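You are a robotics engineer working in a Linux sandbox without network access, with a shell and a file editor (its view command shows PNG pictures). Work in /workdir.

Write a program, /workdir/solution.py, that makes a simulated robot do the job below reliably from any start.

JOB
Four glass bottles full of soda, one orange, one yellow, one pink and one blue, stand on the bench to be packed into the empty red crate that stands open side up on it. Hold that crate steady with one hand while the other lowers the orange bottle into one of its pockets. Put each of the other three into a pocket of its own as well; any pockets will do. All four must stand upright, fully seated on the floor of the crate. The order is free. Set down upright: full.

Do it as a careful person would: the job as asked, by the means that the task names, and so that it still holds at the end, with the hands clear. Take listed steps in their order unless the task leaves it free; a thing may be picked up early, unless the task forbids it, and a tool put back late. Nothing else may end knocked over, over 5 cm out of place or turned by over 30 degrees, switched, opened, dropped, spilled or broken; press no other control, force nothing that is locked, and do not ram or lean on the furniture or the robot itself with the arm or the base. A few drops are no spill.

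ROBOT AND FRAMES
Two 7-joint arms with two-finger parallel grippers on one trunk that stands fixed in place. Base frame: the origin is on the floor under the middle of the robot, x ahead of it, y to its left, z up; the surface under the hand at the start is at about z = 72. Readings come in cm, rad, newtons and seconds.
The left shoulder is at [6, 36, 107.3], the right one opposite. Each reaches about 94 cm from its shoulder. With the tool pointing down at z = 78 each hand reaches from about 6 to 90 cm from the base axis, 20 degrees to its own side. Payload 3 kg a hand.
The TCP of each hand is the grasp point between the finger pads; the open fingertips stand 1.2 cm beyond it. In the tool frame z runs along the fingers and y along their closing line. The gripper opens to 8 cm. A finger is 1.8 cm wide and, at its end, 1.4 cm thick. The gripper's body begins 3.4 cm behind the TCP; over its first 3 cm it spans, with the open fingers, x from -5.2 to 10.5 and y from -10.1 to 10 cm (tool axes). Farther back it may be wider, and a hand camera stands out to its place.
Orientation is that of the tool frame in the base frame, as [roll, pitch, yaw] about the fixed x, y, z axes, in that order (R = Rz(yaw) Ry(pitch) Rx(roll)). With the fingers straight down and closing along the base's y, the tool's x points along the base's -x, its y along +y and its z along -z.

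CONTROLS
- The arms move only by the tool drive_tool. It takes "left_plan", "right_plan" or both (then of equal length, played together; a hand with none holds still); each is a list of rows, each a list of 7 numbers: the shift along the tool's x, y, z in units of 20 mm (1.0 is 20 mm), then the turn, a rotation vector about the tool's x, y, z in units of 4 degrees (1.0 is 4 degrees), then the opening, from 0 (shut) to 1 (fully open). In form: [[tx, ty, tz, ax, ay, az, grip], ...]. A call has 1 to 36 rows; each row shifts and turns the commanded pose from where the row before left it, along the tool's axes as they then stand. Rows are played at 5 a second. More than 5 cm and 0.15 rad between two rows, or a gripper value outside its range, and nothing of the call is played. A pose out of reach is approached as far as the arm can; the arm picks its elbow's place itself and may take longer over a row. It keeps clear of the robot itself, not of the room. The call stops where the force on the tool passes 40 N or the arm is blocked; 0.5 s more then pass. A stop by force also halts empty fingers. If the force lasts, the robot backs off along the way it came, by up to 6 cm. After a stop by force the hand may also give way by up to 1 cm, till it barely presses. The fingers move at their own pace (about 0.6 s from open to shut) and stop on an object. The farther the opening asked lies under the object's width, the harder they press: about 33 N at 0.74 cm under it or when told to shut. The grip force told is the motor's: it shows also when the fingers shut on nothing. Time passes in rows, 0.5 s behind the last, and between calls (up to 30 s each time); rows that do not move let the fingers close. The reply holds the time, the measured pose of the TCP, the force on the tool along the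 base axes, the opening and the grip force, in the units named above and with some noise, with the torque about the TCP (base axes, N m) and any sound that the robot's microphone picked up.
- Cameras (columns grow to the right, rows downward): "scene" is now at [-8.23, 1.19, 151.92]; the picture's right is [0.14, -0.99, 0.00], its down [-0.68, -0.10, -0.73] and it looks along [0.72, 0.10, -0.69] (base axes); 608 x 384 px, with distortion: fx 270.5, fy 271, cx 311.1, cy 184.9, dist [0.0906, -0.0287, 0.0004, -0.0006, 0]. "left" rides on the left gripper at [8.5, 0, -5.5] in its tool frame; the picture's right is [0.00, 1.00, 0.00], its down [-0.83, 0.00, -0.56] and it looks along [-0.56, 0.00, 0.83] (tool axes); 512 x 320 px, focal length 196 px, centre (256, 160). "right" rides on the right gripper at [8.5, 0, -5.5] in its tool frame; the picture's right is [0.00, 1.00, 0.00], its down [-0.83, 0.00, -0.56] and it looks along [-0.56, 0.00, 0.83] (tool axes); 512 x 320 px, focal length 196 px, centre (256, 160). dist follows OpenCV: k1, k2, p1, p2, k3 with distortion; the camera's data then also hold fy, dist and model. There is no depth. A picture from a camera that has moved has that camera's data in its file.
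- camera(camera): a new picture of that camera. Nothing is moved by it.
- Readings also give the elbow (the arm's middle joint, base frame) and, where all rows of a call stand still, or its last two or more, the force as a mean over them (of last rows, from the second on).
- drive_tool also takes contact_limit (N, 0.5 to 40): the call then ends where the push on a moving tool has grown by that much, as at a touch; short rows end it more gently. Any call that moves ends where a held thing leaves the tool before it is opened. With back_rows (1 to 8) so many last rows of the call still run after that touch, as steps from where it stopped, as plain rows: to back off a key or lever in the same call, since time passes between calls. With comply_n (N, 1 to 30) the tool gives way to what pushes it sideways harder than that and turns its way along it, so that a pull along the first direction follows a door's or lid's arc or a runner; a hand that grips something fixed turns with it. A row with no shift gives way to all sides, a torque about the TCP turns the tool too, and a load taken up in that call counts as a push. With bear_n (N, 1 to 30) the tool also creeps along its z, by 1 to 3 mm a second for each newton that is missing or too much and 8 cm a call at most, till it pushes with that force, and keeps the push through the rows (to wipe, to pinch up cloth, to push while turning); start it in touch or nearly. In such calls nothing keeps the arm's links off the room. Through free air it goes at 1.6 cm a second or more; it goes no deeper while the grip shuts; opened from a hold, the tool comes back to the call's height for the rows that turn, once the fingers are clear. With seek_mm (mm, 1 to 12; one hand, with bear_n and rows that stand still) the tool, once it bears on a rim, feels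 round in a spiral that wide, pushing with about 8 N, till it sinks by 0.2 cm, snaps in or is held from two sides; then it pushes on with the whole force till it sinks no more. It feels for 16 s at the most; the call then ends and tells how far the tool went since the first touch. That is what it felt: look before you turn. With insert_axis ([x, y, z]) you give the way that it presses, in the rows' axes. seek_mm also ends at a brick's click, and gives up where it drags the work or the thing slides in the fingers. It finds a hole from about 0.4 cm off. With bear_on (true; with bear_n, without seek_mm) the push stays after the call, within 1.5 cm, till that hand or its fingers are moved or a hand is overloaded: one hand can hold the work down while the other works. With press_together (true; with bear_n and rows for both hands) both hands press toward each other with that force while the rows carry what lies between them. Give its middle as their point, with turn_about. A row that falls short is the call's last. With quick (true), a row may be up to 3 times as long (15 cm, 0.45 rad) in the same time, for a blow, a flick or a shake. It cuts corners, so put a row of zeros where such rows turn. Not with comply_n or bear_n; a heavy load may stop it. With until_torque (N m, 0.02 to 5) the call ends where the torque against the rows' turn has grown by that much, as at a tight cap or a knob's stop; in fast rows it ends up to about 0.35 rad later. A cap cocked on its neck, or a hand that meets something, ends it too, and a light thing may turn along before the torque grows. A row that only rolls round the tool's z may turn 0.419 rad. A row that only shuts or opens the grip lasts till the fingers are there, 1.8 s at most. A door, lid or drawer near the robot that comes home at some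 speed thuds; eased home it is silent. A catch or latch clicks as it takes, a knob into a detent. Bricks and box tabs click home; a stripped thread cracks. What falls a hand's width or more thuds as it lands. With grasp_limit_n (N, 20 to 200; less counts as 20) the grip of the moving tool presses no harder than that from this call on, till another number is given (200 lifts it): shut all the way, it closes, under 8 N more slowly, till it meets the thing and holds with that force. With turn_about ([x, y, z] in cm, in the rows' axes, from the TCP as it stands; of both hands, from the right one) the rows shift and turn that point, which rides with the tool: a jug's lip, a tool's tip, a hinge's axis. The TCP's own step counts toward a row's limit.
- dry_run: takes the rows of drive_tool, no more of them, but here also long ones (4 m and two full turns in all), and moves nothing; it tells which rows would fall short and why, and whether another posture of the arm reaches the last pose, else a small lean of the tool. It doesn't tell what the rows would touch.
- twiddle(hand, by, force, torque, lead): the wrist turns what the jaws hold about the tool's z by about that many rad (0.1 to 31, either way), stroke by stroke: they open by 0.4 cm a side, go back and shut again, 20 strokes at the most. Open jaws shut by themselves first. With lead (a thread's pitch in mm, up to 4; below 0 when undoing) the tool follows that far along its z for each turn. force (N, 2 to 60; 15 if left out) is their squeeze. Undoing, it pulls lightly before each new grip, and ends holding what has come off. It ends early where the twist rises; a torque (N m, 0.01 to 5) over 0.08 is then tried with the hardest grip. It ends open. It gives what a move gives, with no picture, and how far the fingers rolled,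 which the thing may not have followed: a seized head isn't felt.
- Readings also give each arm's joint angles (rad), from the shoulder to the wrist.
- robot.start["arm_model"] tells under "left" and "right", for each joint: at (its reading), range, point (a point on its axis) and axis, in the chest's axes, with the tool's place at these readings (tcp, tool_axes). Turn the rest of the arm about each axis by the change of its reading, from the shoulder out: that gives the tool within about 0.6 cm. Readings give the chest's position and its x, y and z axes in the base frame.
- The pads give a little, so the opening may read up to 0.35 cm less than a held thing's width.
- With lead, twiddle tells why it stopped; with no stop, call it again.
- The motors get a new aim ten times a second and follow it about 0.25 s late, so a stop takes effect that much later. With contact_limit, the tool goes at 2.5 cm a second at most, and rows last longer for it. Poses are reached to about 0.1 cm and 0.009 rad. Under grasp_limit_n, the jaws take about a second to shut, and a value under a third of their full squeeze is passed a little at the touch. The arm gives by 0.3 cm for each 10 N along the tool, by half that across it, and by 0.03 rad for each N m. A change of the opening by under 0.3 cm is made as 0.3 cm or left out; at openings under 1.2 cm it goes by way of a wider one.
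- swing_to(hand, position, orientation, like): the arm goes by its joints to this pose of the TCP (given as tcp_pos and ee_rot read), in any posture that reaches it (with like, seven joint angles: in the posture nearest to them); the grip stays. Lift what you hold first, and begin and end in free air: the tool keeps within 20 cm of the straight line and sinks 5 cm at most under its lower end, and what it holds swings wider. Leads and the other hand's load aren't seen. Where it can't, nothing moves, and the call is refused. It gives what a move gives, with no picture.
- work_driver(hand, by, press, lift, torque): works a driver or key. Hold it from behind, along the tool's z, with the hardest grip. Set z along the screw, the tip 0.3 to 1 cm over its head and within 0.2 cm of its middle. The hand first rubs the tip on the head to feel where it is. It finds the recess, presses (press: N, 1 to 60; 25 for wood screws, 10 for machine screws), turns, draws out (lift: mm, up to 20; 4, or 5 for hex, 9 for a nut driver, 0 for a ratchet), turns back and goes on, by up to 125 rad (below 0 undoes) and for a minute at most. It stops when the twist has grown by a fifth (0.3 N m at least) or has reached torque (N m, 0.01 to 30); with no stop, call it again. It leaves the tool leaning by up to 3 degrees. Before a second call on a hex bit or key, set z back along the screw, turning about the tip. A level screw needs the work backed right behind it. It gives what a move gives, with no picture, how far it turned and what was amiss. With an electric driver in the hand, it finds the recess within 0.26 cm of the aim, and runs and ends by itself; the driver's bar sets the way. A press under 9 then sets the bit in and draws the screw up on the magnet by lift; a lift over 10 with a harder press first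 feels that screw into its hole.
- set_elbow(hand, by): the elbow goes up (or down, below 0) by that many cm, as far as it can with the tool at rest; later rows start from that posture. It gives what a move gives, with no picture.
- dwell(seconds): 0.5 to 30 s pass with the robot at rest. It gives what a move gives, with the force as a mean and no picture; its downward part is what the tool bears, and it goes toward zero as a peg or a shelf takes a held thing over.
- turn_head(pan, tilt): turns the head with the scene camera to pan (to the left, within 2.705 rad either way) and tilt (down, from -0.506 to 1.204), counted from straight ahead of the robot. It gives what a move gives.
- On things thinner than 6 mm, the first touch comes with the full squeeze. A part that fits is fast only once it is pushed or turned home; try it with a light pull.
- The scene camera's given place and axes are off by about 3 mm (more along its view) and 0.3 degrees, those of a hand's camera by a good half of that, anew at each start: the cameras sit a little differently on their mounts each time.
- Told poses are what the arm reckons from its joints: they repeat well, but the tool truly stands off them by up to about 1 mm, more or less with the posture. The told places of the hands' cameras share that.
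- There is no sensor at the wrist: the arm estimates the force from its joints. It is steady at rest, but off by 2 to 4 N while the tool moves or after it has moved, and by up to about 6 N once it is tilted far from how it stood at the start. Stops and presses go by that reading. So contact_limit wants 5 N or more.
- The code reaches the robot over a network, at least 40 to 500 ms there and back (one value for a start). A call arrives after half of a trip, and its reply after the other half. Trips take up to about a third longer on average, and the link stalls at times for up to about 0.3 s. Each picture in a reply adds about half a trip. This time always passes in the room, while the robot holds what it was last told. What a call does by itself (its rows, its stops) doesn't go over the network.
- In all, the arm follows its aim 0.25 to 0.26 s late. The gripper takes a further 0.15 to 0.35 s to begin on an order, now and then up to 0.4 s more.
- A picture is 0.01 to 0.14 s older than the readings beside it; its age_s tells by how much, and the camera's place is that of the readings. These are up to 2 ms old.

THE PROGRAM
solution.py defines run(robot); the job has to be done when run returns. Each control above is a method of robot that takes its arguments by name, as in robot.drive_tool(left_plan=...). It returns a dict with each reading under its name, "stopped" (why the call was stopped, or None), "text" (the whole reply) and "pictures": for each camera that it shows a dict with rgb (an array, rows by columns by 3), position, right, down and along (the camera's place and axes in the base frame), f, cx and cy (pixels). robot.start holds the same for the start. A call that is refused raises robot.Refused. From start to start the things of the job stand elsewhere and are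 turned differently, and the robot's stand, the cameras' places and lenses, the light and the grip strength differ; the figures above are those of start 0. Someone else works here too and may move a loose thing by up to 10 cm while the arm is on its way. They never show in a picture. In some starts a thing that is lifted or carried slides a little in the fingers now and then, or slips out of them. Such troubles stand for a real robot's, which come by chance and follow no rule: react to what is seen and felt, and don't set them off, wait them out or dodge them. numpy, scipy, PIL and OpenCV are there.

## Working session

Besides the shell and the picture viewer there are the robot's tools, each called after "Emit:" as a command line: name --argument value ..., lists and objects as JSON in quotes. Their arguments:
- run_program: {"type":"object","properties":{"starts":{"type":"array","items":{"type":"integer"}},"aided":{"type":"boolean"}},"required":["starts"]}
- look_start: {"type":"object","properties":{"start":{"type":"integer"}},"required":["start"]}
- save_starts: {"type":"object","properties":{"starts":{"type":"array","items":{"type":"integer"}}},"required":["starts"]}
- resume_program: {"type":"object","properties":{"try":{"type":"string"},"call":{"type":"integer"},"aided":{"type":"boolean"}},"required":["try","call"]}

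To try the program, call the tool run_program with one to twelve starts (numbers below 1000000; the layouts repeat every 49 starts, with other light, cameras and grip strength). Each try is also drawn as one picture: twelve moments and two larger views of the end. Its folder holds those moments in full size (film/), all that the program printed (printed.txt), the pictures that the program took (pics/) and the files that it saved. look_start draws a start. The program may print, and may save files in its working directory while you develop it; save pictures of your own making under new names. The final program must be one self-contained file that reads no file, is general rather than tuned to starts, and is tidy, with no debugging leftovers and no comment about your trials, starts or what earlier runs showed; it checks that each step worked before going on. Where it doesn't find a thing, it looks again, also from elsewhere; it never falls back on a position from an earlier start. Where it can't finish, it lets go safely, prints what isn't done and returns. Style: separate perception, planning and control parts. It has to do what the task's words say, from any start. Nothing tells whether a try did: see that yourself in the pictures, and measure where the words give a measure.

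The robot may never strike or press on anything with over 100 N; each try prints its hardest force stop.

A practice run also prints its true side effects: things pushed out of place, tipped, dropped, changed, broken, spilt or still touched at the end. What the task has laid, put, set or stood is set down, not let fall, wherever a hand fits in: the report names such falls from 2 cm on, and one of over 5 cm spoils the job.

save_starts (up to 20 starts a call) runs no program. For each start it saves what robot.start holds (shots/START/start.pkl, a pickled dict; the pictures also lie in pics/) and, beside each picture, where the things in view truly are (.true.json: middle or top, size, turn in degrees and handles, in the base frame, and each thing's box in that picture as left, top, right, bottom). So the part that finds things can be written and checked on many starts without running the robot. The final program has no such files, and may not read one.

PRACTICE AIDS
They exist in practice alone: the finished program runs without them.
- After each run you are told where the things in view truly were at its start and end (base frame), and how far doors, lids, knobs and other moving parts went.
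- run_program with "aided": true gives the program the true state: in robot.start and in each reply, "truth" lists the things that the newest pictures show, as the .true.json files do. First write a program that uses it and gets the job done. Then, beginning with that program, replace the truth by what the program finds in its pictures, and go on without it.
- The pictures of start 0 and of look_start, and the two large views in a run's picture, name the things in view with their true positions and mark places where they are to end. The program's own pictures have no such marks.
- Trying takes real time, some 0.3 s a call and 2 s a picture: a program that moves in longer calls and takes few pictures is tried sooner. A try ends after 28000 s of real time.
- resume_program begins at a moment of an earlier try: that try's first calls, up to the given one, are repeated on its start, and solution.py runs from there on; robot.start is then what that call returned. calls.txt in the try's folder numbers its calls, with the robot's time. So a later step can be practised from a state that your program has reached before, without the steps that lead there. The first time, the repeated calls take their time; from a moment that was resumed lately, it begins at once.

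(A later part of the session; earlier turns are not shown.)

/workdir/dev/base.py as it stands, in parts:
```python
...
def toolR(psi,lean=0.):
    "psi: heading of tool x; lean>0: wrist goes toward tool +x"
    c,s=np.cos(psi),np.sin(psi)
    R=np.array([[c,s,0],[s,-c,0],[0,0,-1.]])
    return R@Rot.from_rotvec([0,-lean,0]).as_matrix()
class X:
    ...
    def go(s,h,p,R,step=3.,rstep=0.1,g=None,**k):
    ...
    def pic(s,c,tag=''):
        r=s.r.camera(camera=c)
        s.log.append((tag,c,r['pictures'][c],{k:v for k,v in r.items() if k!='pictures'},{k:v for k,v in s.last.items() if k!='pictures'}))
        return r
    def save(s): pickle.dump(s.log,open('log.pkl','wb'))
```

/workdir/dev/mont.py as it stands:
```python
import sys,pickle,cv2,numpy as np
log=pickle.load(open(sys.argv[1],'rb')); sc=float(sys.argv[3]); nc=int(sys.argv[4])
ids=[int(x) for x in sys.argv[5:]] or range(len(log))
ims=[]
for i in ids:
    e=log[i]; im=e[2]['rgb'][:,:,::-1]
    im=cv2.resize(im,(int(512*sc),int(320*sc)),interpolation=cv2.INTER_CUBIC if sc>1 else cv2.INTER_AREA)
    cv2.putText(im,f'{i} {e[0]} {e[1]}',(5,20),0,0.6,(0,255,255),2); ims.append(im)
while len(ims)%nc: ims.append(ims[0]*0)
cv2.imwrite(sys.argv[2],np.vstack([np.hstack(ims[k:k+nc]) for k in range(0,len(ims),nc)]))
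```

View /workdir/v/a.png

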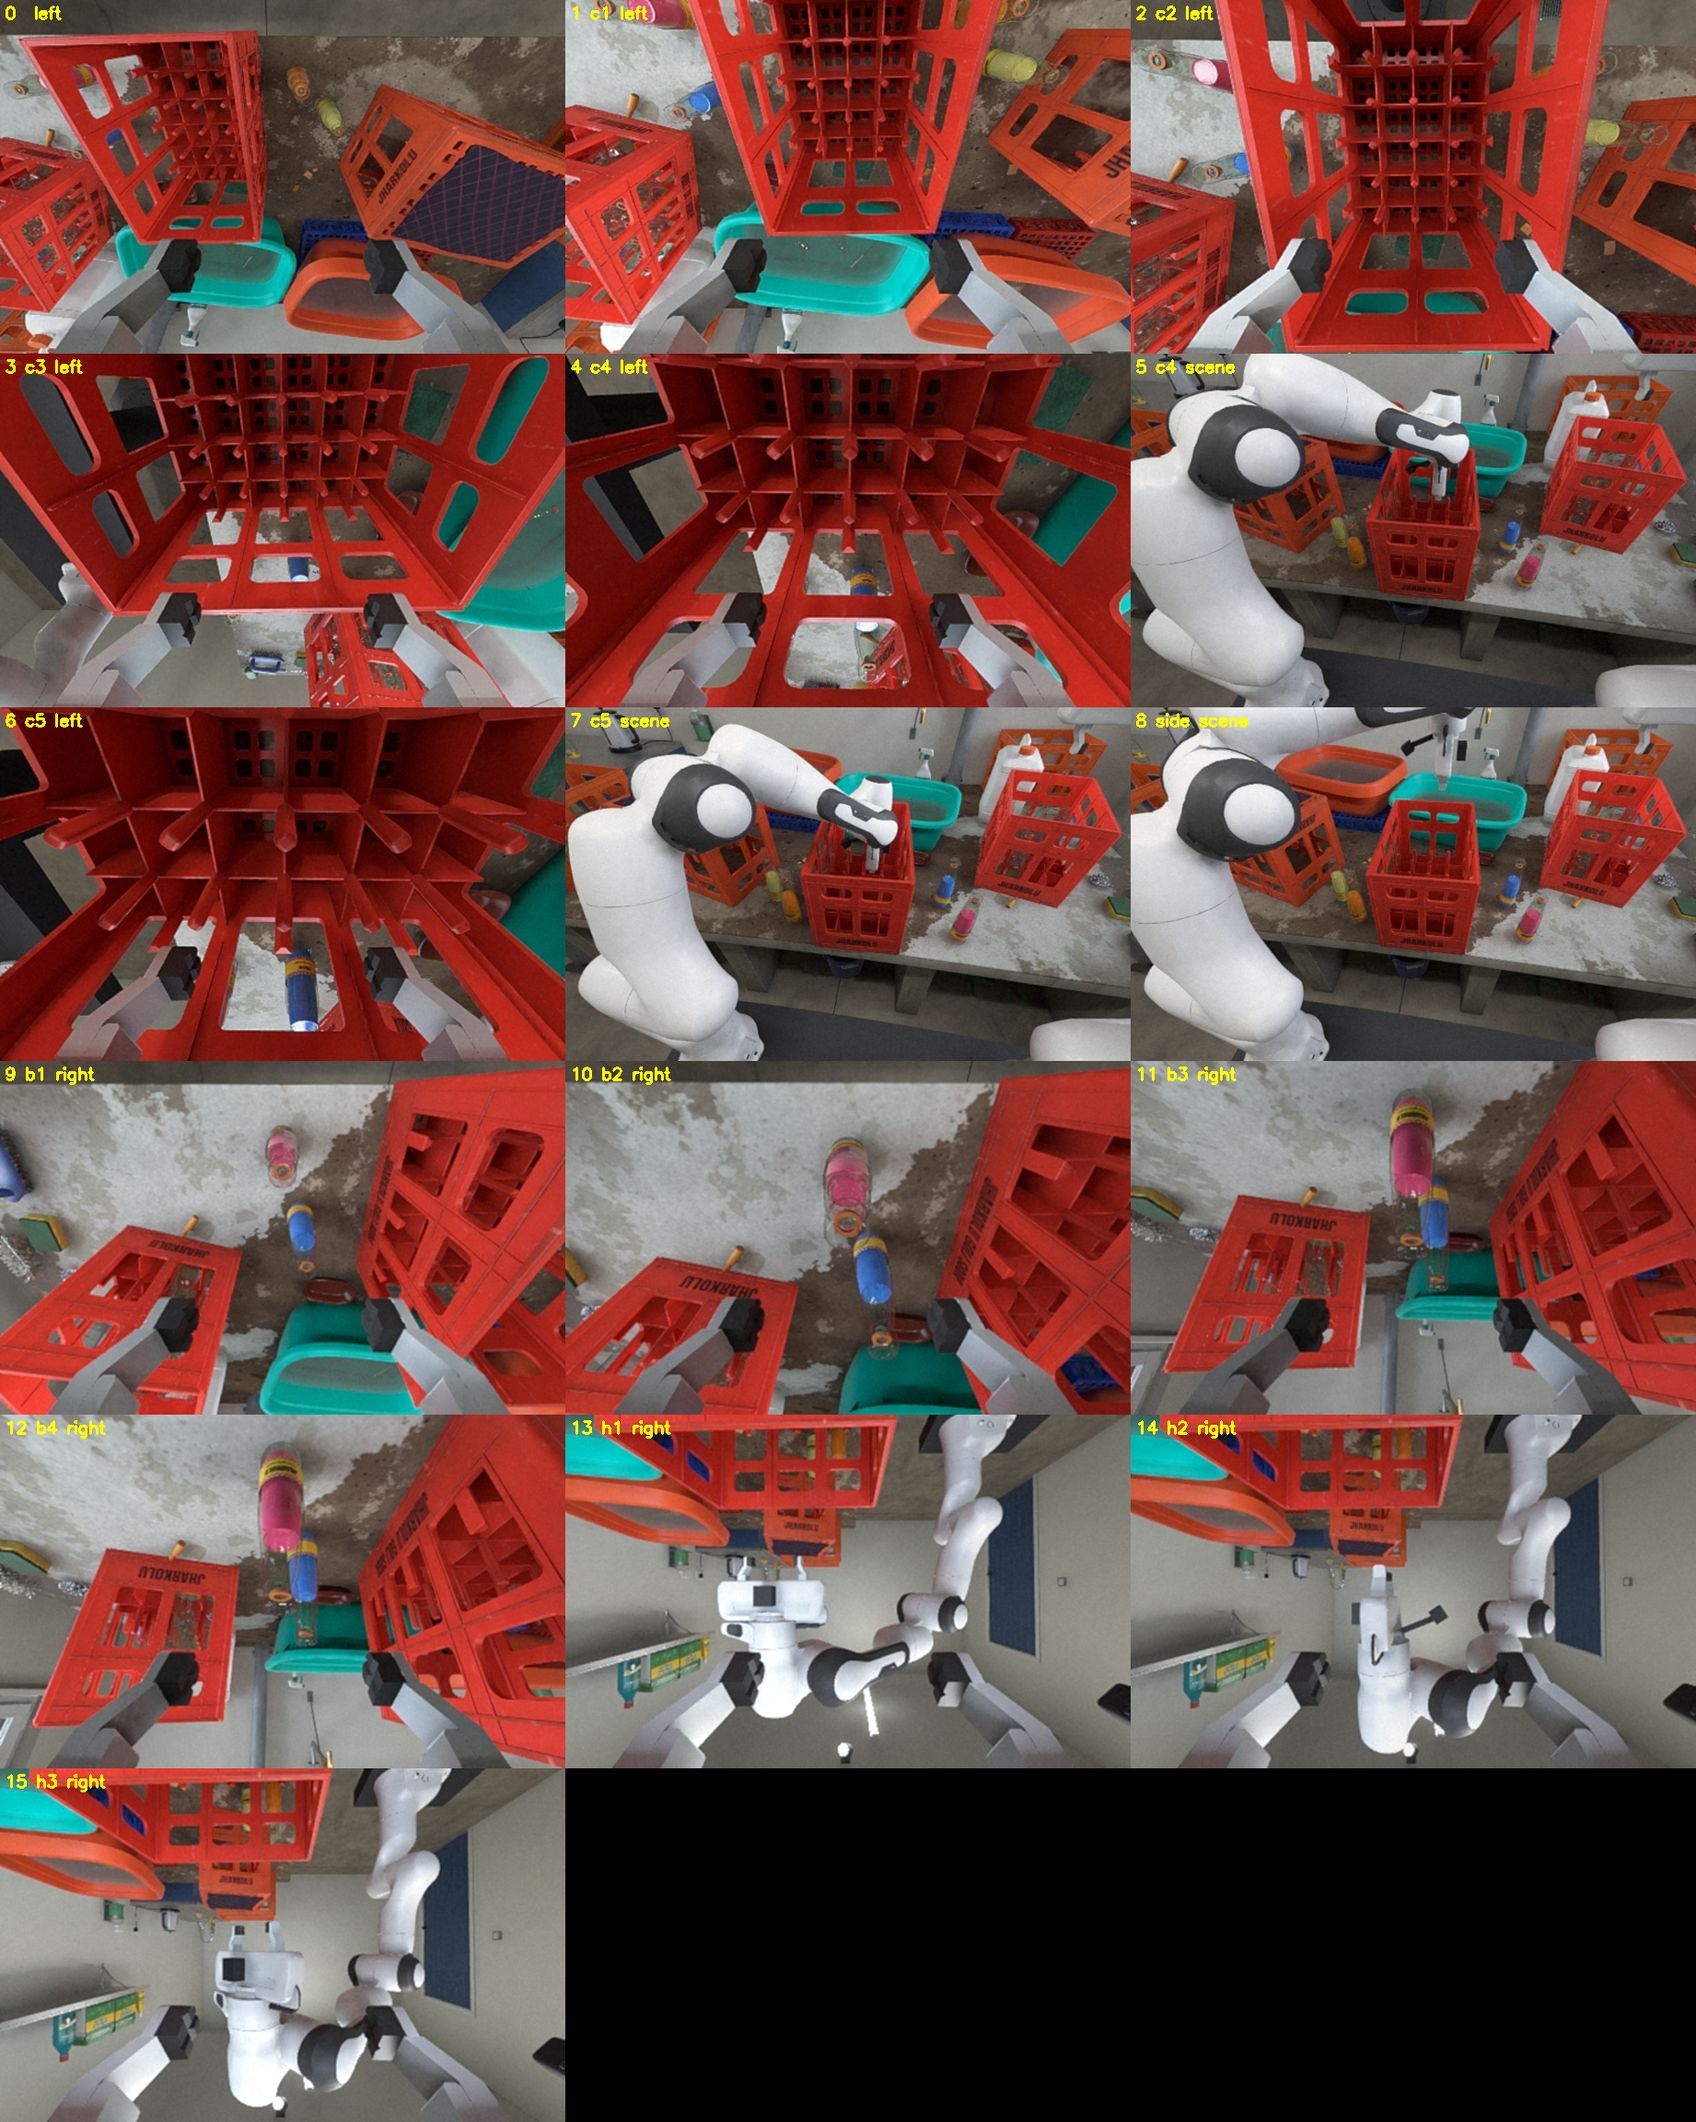

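```bash
cd /workdir; cat > dev/u.py <<'E'
import pickle,cv2,numpy as np,json
from scipy.spatial.transform import Rotation as Rot
def Rm(rpy): return Rot.from_euler('xyz',rpy).as_matrix()
def proj(p,X):
    X=np.asarray(X,float)-np.array(p['position']); z=X@np.array(p['along'])
    x=X@np.array(p['right'])/z; y=X@np.array(p['down'])/z
    if 'dist' in p and p['dist'] is not None:
        k1,k2,p1,p2,k3=p['dist']; r=x*x+y*y; g=1+k1*r+k2*r*r+k3*r**3
        x,y=x*g+2*p1*x*y+p2*(r+2*x*x),y*g+p1*(r+2*y*y)+2*p2*x*y
    return np.stack([p['cx']+p['f']*x,p['cy']+p.get('fy',p['f'])*y],-1)
def rect(p,o,a,b,ra,rb,s):
    "orthographic resample on the plane o+a*u+b*v ; u to right, v up"
    u=np.arange(ra[0],ra[1],1/s); v=np.arange(rb[1],rb[0],-1/s)
    X=np.array(o)+u[None,:,None]*np.array(a)+v[:,None,None]*np.array(b)
    q=proj(p,X).astype(np.float32)-0.5
    im=cv2.remap(p['rgb'][:,:,::-1].copy(),q[...,0],q[...,1],cv2.INTER_CUBIC)
    st=1 if s>=20 else 2
    for k in range(int(np.ceil(ra[0])),int(ra[1])+1):
        x=int(round((k-ra[0])*s)); cv2.line(im,(x,0),(x,6),(0,255,0),1)
        if k%st==0: cv2.putText(im,str(k),(x-6,18),0,0.35,(0,255,0),1)
    for k in range(int(np.ceil(rb[0])),int(rb[1])+1):
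        y=int(round((rb[1]-k)*s)); cv2.line(im,(0,y),(6,y),(0,255,0),1)
        if k%st==0: cv2.putText(im,str(k),(8,y+4),0,0.35,(0,255,0),1)
    for k in range(int(np.ceil(ra[0])),int(ra[1])+1):
        for j in range(int(np.ceil(rb[0])),int(rb[1])+1):
            if k%(2*st)==0 and j%(2*st)==0: cv2.circle(im,(int(round((k-ra[0])*s)),int(round((rb[1]-j)*s))),1,(0,255,255),-1)
    return im
def hcat(ims):
    h=max(i.shape[0] for i in ims); return np.hstack([np.pad(i,((0,h-i.shape[0]),(0,4),(0,0))) for i in ims])
def vcat(ims):
    w=max(i.shape[1] for i in ims); return np.vstack([np.pad(i,((0,4),(0,w-i.shape[1]),(0,0))) for i in ims])
E
cat > dev/m1.py <<'E'
from u import *
L=pickle.load(open('runs/004_start0/log.pkl','rb'))
ims=[]
e=L[14]; R=Rm(e[4]['left_ee_rot']); o=e[4]['left_tcp_pos']
ims.append(rect(e[2],o,R[:,0],-R[:,2],(-9,18),(-3,32),20))
e=L[13]; R=Rm(e[4]['left_ee_rot']); o=e[4]['left_tcp_pos']
ims.append(rect(e[2],o,R[:,1],-R[:,2],(-13,14),(-3,32),20))
e=L[12]
ims.append(rect(e[2],[48,-28,72],[0,1,0],[0,0,1],(-6,6),(-1,27),25))
e=L[6]
ims.append(rect(e[2],[63.8,-23.9,72],[1,0,0],[0,0,1],(-5,5),(-1,27),25))
cv2.imwrite('v/a.png',hcat(ims))
E
python3 dev/m1.py
```

```text
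(no output)
```

View /workdir/v/a.png

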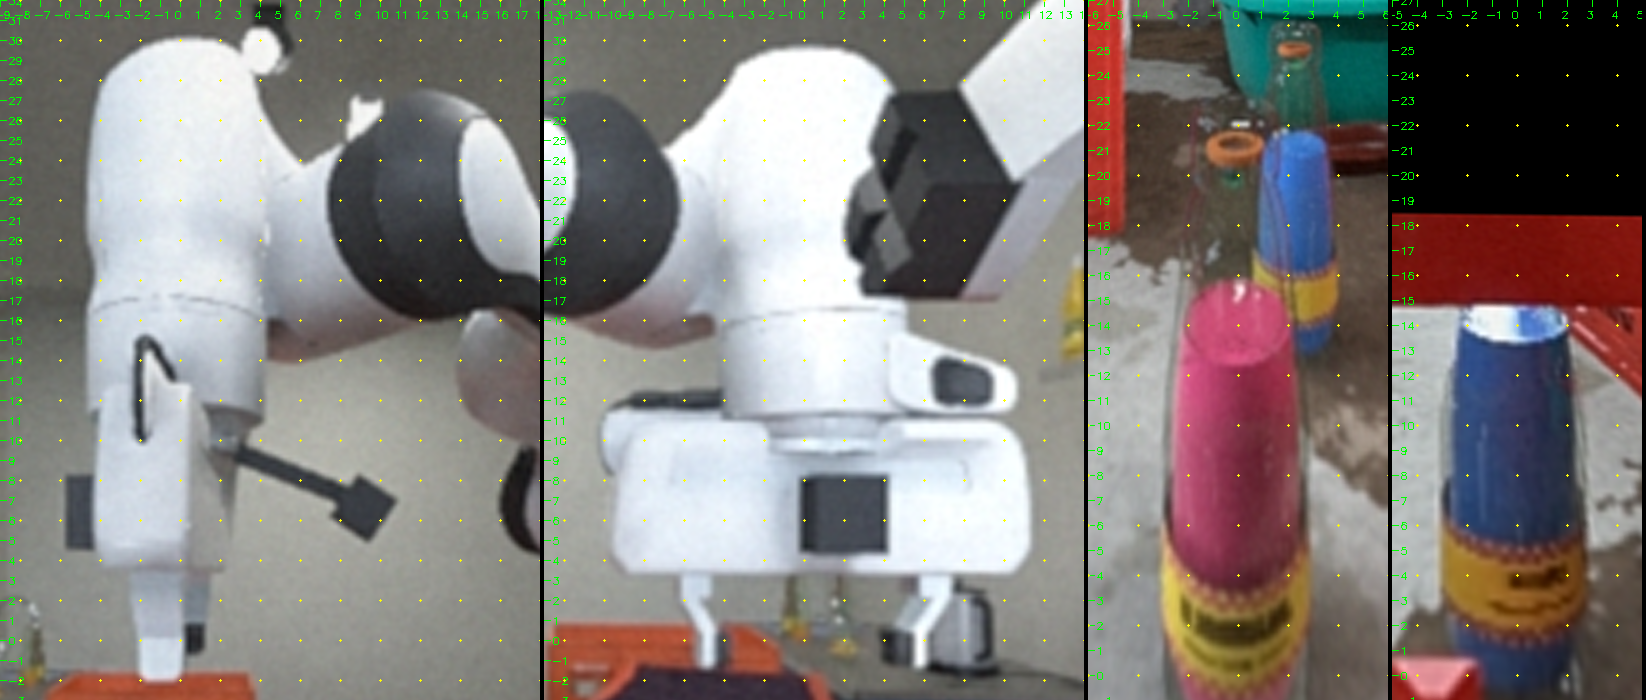

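```bash
cd /workdir; cat > dev/m2.py <<'E'
from u import *
L=pickle.load(open('runs/004_start0/log.pkl','rb'))
a=np.radians(2); U=np.array([np.cos(a),np.sin(a),0]); V=np.array([-np.sin(a),np.cos(a),0]); C=np.array([59.5,7.8,72]); Z=np.array([0,0,1.])
ims=[]
ims.append(rect(L[2][2],C+35*Z,-V,U,(-17,17),(-5,24),20))
ims.append(rect(L[3][2],C-13.9*V,U,Z,(-23,23),(0,37),20))
r2=[]
r2.append(rect(L[6][2],C-6.9*V,U,Z,(-16,16),(0,22),25))
r2.append(rect(L[6][2],C+11*Z,U,V,(-16,16),(-14,8),25))
cv2.imwrite('v/a.png',vcat([hcat(ims),hcat(r2)]))
E
python3 dev/m2.py
```

```text
(no output)
```

View /workdir/v/a.png

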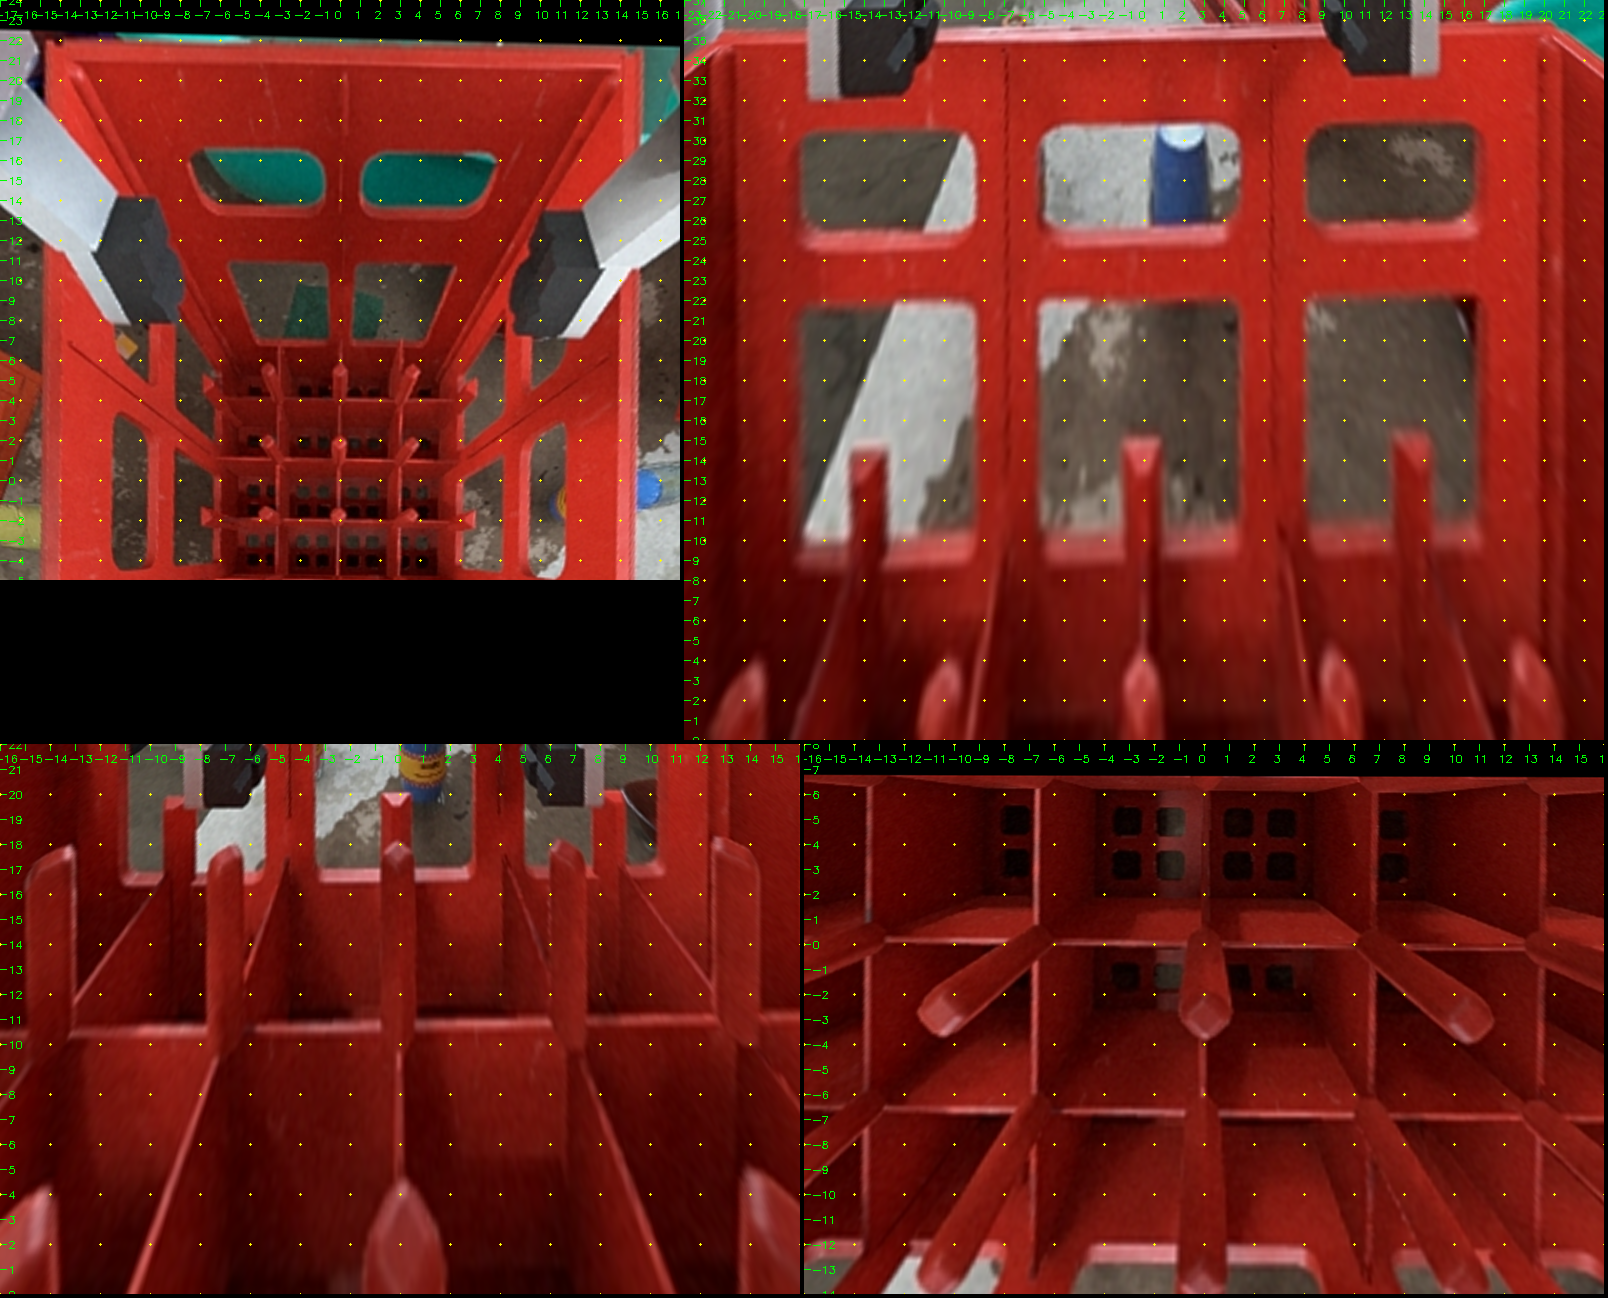

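```bash
cd /workdir; cat > dev/e2.py <<'E'
def run(robot):
    x=X(robot); D=np.radians
    def tr(n,c='scene'):
        r=x.pic(c,n)
        for t in r['truth']:
            if n in t['name'] or 'crate' in t['name']: print('   T',t['name'],t['centre'],t.get('tilt'),t.get('yaw'))
    def grip(h,g,n=1,**k):
        x.grip[h]=g
        x.last=robot.drive_tool(**{h+'_plan':[[0,0,0,0,0,0,g]]*n},**k)
        print('grip',x.last['t'],x.last[h+'_grip_width'],x.last[h+'_grip_force'],x.last[h+'_contact_force'],x.last[h+'_wrist_torque'],x.last[h+'_tcp_pos'],x.last['stopped'])
    R=toolR(D(180))
    x.go('right',[48,-28,100],R,g=0.7)
    for z in (95,94,93.3,92.6,92):
        x.go('right',[48,-28,z],R,step=1.5)
        grip('right',0); grip('right',0.7)
    x.go('right',[48,-28,92.6],R)
    tr('rose','right')
    grip('right',0); tr('rose','right')
    x.go('right',[48,-28,95],R,step=1); tr('rose','right')
    x.last=robot.dwell(seconds=1); print(x.last['right_contact_force'],x.last['right_wrist_torque'])
    x.go('right',[48,-28,132],R); tr('rose','right')
    x.go('left',[48,5,125],toolR(D(90),D(50)))
    tr('rose','left')
    x.go('left',[45,35,137],toolR(D(180)))
    a=D(2); U=np.array([np.cos(a),np.sin(a),0]); V=np.array([-np.sin(a),np.cos(a),0]); C=np.array([59.5,7.8,0]); Z=np.array([0,0,1.])
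    P=C-3.4*U+3.4*V; R=toolR(D(272))
    x.go('right',P+132*Z,R); tr('rose','right')
    x.go('right',P+113*Z,R); tr('rose','right')
    for off in ([0,0],[0.4,0],[0.7,0],[1.0,0],[0,0.4],[0,0.7],[0,1.0]):
        print('OFF',off)
        Q=P+off[0]*U+off[1]*V
        x.go('right',Q+105.5*Z,R,step=2)
        x.go('right',Q+100*Z,R,step=0.4,contact_limit=6)
        print(x.last['right_wrist_torque']); tr('rose','right')
        x.go('right',Q+106*Z,R,step=2)
    x.go('right',P+106*Z,R,step=2)
    x.go('right',P+96*Z,R,step=0.5,contact_limit=8)
    x.go('right',P+92*Z,R,step=0.2,contact_limit=8); print(x.last['text'])
    tr('rose','right')
    grip('right',0.65); tr('rose','right')
    x.go('right',P+115*Z,R); tr('rose','right')
    # rim grip
    H=C-21.1*U-10.5*V; R=toolR(D(272),D(20))
    x.go('right',H+115*Z,R,g=0.6); tr('rose','right')
    x.go('right',H+106*Z,R,step=1,contact_limit=8); tr('rose','right')
    grip('right',0); tr('rose','right'); tr('rose','left'); tr('rose','scene')
    grip('right',0.6)
    x.go('right',H+125*Z,R); tr('rose','right')
    x.save()
E
cat dev/base.py dev/e2.py > solution.py
```

```text
(no output)
```

Emit:
run_program --starts '[0]' --aided true

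```text
start 0: the program ran to its end; ended at 124 s after 79 calls; force stops 0; side effects: none; picture: runs/005_start0/film.png
truly, at the start (base frame, cm): spare crate middle [59.5, 7.8, 89.5], turned 2.0 degrees; full orange soda middle [48.0, 33.0, 83.4], turned -90.0 degrees; full lemon soda middle [57.3, 42.5, 83.4], turned 26.0 degrees; full rose soda middle [48.0, -28.0, 83.4], turned -90.0 degrees; full blueberry soda middle [63.8, -23.9, 83.4], turned 77.0 degrees
truly, at the end (base frame, cm): spare crate middle [59.6, 7.8, 89.5], turned 2.0 degrees; full orange soda middle [48.0, 33.0, 83.4], turned -90.0 degrees; full lemon soda middle [57.3, 42.5, 83.4], turned 26.0 degrees; full rose soda middle [56.0, 11.1, 84.2], turned 2.0 degrees; full blueberry soda middle [63.8, -23.9, 83.4], turned 77.0 degrees
truly, parts that move: marble slides from 0 (shut) to 53 (open) mm: 53 at the start, 53 to 53 on the way, 53 at the end
[-0.29, -0.22, 0.0]
left_grip_width: 7.99
left_grip_force: 0.0
left_joint angles: [0.063, -0.394, -0.024, 1.7, -0.01, 1.841, 0.035]
left_elbow: [1.49, 36.5, 139.61]
right_tcp_pos: [56.02, 11.13, 93.49]
right_ee_rot: [-3.135, 0.002, -1.536]
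right_contact_force: [-0.2, 1.4, -4.4]
right_wrist_torque: [-0.06, -0.12, 0.05]
right_grip_width: 3.64
right_grip_force: 32.1
right_joint angles: [0.426, 0.597, 0.396, 1.627, -0.271, 0.967, -0.693]
right_elbow: [26.59, -23.2, 129.19]
right joints allow a turn about the tool's z of: [2.967, -3.316]
chest position: [0.01, 0.01, 107.29]
chest axes: [[1.0, 0.0, -0.0001], [0.0, 1.0, -0.0001], [0.0001, 0.0001, 1.0]]
head pan, tilt: [0.145, 0.759]
stopped in row 16 (right hand): the force on the tool changed by as much as was asked; the commanded pose now lies on the row's line, as far along as the tool got
   T spare crate [59.5, 7.8, 89.5] 0 2.0
   T full rose soda [56.0, 11.1, 84.2] 0 2.0
grip 105.7 5.26 0.1 [-0.4, 1.3, 1.0] [-0.11, -0.12, 0.0] [56.04, 11.12, 93.51] None
   T spare crate [59.5, 7.8, 89.5] 0 2.0
   T full rose soda [56.0, 11.2, 84.2] 0 2.0
right t 108.4 err [-0.01 -0.05 -0.04] [ 0.002  0.002 -0.   ] F [1.9, 1.1, 0.1] w 5.26 0.1 stop None q [0.431, 0.463, 0.442, 1.271, -0.19, 1.449, -0.75] []
   T spare crate [59.5, 7.8, 89.5] 0 2.0
   T full rose soda [56.0, 11.2, 84.2] 0 2.0
right t 111.4 err [-0.01  0.05  0.14] [0.002 0.002 0.   ] F [0.7, -0.1, -0.7] w 4.86 0.0 stop None q [0.304, -0.454, 0.339, 2.36, 0.506, 1.065, -1.197] []
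   T spare crate [59.5, 7.8, 89.5] 0 2.0
   T full rose soda [56.0, 11.2, 84.2] 0 2.0
right t 116.3 err [ 0.03  0.02 -0.06] [0.002 0.002 0.   ] F [-0.6, 0.2, 2.0] w 4.86 0.0 stop None q [0.333, -0.358, 0.367, 2.515, 0.564, 0.822, -1.276] []
   T spare crate [59.5, 7.8, 89.5] 0 2.0
   T full rose soda [56.0, 11.2, 84.2] 0 2.0
grip 118.1 0.79 33.2 [-4.2, -0.5, 1.9] [0.05, -0.2, -0.32] [38.67, -3.44, 105.91] None
   T spare crate [59.6, 7.8, 89.5] 0 2.0
   T full rose soda [56.0, 11.1, 84.2] 0 2.0
   T spare crate [59.6, 7.8, 89.5] 0 2.0
   T full rose soda [56.0, 11.1, 84.2] 0 2.0
   T spare crate [59.6, 7.8, 89.5] 0 2.0
   T full rose soda [56.0, 11.1, 84.2] 0 2.0
grip 120.8 4.79 0.0 [-0.5, -0.8, 1.2] [0.13, -0.1, -0.07] [38.76, -3.42, 105.92] None
right t 123.0 err [ 0.02 -0.   -0.06] [-0.    -0.001  0.002] F [1.1, -0.8, -0.8] w 4.79 0.0 stop None q [0.284, -0.464, 0.307, 2.126, 0.45, 1.3, -1.121] []
   T spare crate [59.6, 7.8, 89.5] 0 2.0
   T full rose soda [56.0, 11.1, 84.2] 0 2.0
```

```bash
cd /workdir; grep -v "T spare crate \[59.5, 7.8" runs/005_start0/printed.txt | sed 's/ q \[.*//' | cut -c1-210 | head -78; python3 dev/mont.py runs/005_start0/log.pkl v/a.png 1.1 3 0 1 3 4 5 6 7 14 15 16 17 19
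```

```text
right t 3.3 err [-0.03  0.   -0.05] [0.001 0.    0.001] F [-0.3, -0.3, 0.8] w 5.62 0.1 stop None
right t 4.9 err [-0.07  0.02 -0.04] [0.001 0.    0.001] F [-0.5, -0.1, 1.7] w 5.62 0.0 stop None
grip 6.4 3.49 33.2 [-0.6, -0.7, 1.5] [0.14, -0.09, 0.08] [47.93, -27.99, 94.97] None
grip 7.8 5.62 0.1 [-0.6, -0.2, 1.6] [0.12, -0.08, 0.08] [47.93, -27.99, 94.97] None
right t 8.7 err [0.01 0.03 0.  ] [0.002 0.    0.001] F [0.2, 0.9, 1.5] w 5.62 0.0 stop None
grip 10.6 3.53 33.0 [0.1, -0.7, 1.3] [-0.03, -0.24, 0.02] [48.06, -27.96, 94.02] None
grip 11.9 5.62 0.1 [0.1, 0.1, 1.4] [0.09, -0.1, 0.06] [48.06, -27.96, 94.02] None
right t 12.9 err [-0.02 -0.09  0.02] [0.001 0.    0.001] F [-1.0, 0.7, 0.4] w 5.62 0.0 stop None
grip 14.9 3.53 32.8 [-1.0, 1.8, 0.8] [-0.04, -0.18, 0.0] [47.98, -28.07, 93.36] None
grip 16.2 5.62 0.1 [-0.8, 1.1, 0.4] [-0.06, -0.13, 0.0] [47.98, -28.08, 93.35] None
right t 17.3 err [ 0.    0.05 -0.05] [ 0.001 -0.002  0.001] F [0.2, 0.7, 1.5] w 5.62 0.0 stop None
grip 19.1 3.67 32.9 [0.5, -0.2, 1.7] [0.28, -0.02, -0.01] [48.0, -27.92, 92.58] None
grip 20.5 5.58 0.2 [0.8, -0.1, 1.1] [0.03, 0.01, -0.03] [48.0, -27.92, 92.58] None
right t 21.5 err [ 0.02 -0.1  -0.03] [0.001 0.003 0.001] F [-1.3, 0.1, 0.3] w 5.58 0.0 stop None
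grip 23.3 3.82 33.6 [-0.2, 0.6, 0.5] [0.05, -0.1, 0.11] [48.02, -28.06, 91.99] None
grip 24.5 5.62 0.0 [-0.3, 0.0, 0.6] [0.1, -0.11, 0.11] [48.02, -28.07, 91.98] None
right t 25.5 err [ 0.02  0.04 -0.01] [ 0.     0.002 -0.   ] F [0.0, -0.6, 0.3] w 5.62 0.0 stop None
   T full rose soda [48.0, -28.0, 83.4] 0 -90.0
grip 28.1 3.67 33.1 [0.8, -1.9, 0.9] [0.14, -0.04, -0.04] [48.03, -27.99, 92.58] None
   T full rose soda [48.0, -28.0, 83.4] 0 -90.0
right t 29.8 err [-0.05  0.    0.01] [ 0.004  0.002 -0.002] F [-0.6, -0.1, -6.7] w 3.67 32.7 stop None
   T full rose soda [47.9, -28.0, 85.8] 0 -90.0
[-0.4, 0.0, -6.7] [0.09, -0.1, -0.17]
right t 35.4 err [0.02 0.18 0.08] [-0.006  0.    -0.002] F [-0.3, -0.7, -6.9] w 3.67 32.0 stop None
   T full rose soda [48.0, -28.0, 122.9] 1 -90.0
left t 40.2 err [-0.04  0.01  0.04] [-0.     0.     0.001] F [-2.9, 1.9, -0.5] w 7.99 0.0 stop None
   T full rose soda [48.0, -28.0, 122.9] 1 -90.0
left t 44.9 err [ 0.   -0.02  0.  ] [-0.002  0.004  0.   ] F [-0.1, -0.1, -1.3] w 7.99 0.1 stop None
right t 49.1 err [-1.07 -4.61 -0.11] [ 0.004 -0.001 -0.188] F [0.6, -0.6, -5.3] w 3.67 32.6 stop None
   T full rose soda [55.0, 6.6, 122.6] 1 -9.0
right t 51.8 err [-0.13 -0.1  -0.11] [-0.005  0.001 -0.003] F [-1.8, 0.1, -5.4] w 3.67 32.9 stop None
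   T full rose soda [55.9, 10.9, 103.7] 1 2.0
OFF [0, 0]
right t 53.8 err [0.07 0.01 0.04] [0.003 0.001 0.006] F [1.1, 0.4, -6.7] w 3.67 32.4 stop None
right t 57.3 err [-0.    0.02 -0.11] [ 0.004  0.002 -0.003] F [-1.2, -1.5, -5.3] w 3.67 32.1 stop None
[0.27, -0.19, 0.11]
   T full rose soda [56.0, 11.1, 90.7] 0 2.0
right t 59.3 err [ 0.05 -0.02  0.02] [-0.007  0.001 -0.003] F [0.6, 1.1, -6.0] w 3.67 32.1 stop None
OFF [0.4, 0]
right t 60.3 err [0.01 0.02 0.09] [0.003 0.004 0.005] F [0.0, 0.0, -5.5] w 3.67 31.8 stop None
right t 63.9 err [-0.    0.02 -0.15] [-0.004 -0.006 -0.002] F [-0.8, -1.3, -4.7] w 3.64 32.1 stop None
[0.16, -0.12, 0.18]
   T full rose soda [56.4, 11.1, 90.6] 0 2.0
right t 65.9 err [ 0.01 -0.03  0.08] [ 0.002 -0.001 -0.   ] F [-0.3, 1.0, -5.5] w 3.64 31.9 stop None
OFF [0.7, 0]
right t 66.9 err [-0.01  0.02  0.05] [ 0.003 -0.001 -0.   ] F [-0.4, 0.3, -4.9] w 3.64 31.7 stop None
right t 69.4 err [ 0.02 -0.    3.13] [ 0.002 -0.001 -0.   ] F [1.4, -1.0, -5.9] w 3.64 31.8 stop stopped in row 8 (right hand): the force on the tool changed by as much as was asked; the commanded pose now lies
[0.04, -0.03, 0.01]
   T full rose soda [56.6, 11.1, 93.9] 1 2.0
right t 71.0 err [-0.02  0.01  0.06] [ 0.003 -0.    -0.   ] F [0.9, 0.7, -6.7] w 3.64 32.5 stop None
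OFF [1.0, 0]
right t 72.0 err [0.01 0.06 0.03] [-0.007  0.005 -0.   ] F [0.3, 1.4, -6.7] w 3.64 32.0 stop None
right t 74.3 err [-0.    0.03  3.23] [-0.007  0.006 -0.   ] F [0.7, -0.5, -3.9] w 3.64 32.6 stop stopped in row 8 (right hand): the force on the tool changed by as much as was asked; the commanded pose now lies
[0.17, -0.03, 0.05]
   T full rose soda [56.8, 11.0, 93.9] 1 2.0
right t 75.9 err [-0.03  0.01 -0.05] [ 0.002 -0.002 -0.   ] F [0.4, 1.7, -6.3] w 3.64 32.0 stop None
OFF [0, 0.4]
right t 76.9 err [ 0.02 -0.08 -0.01] [ 0.002 -0.002 -0.   ] F [-1.3, 0.8, -5.4] w 3.64 31.9 stop None
right t 80.5 err [0.03 0.06 0.06] [ 0.002 -0.002 -0.   ] F [-0.4, 0.4, -4.4] w 3.64 32.0 stop None
[0.01, -0.18, 0.06]
   T full rose soda [55.9, 11.5, 90.8] 0 2.0
right t 82.3 err [-0.02  0.03 -0.02] [ 0.002 -0.002 -0.   ] F [-0.5, 0.5, -5.8] w 3.64 32.4 stop None
OFF [0, 0.7]
right t 83.2 err [0.   0.   0.02] [ 0.002 -0.002 -0.   ] F [-0.5, 0.1, -6.1] w 3.64 32.0 stop None
right t 86.8 err [-0.01 -0.01  0.05] [-0.007  0.005 -0.   ] F [0.1, 0.3, -6.0] w 3.64 33.0 stop None
[-0.06, -0.01, 0.06]
   T full rose soda [55.8, 11.7, 90.8] 1 2.0
right t 88.7 err [-0.01 -0.03 -0.04] [-0.     0.002 -0.   ] F [-0.1, -1.2, -7.6] w 3.64 32.0 stop None
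OFF [0, 1.0]
right t 89.6 err [0.   0.02 0.05] [-0.     0.002 -0.   ] F [-1.7, -0.5, -5.2] w 3.64 31.8 stop None
right t 92.2 err [ 0.03 -0.05  3.12] [-0.     0.002 -0.   ] F [-0.8, 0.4, -4.8] w 3.64 32.0 stop stopped in row 9 (right hand): the force on the tool changed by as much as was asked; the commanded pose now lies
[-0.11, -0.2, 0.01]
   T full rose soda [55.9, 12.1, 93.8] 1 2.0
right t 93.9 err [-0.03  0.05 -0.07] [ 0.    -0.006 -0.   ] F [0.5, -0.2, -5.3] w 3.64 32.6 stop None
right t 94.9 err [-0.01  0.05  0.  ] [-0.     0.004  0.002] F [2.1, -0.2, -5.5] w 3.64 31.8 stop None
right t 99.9 err [ 0.02 -0.03 -0.09] [-0.     0.002 -0.   ] F [-0.3, -1.1, -5.5] w 3.64 31.9 stop None
right t 103.8 err [0.04 0.05 1.49] [ 0.002 -0.007 -0.   ] F [-0.2, 1.4, -4.4] w 3.64 32.1 stop stopped in row 16 (right hand): the force on the tool changed by as much as was asked; the commanded pose now lies 
t: 103.8
```

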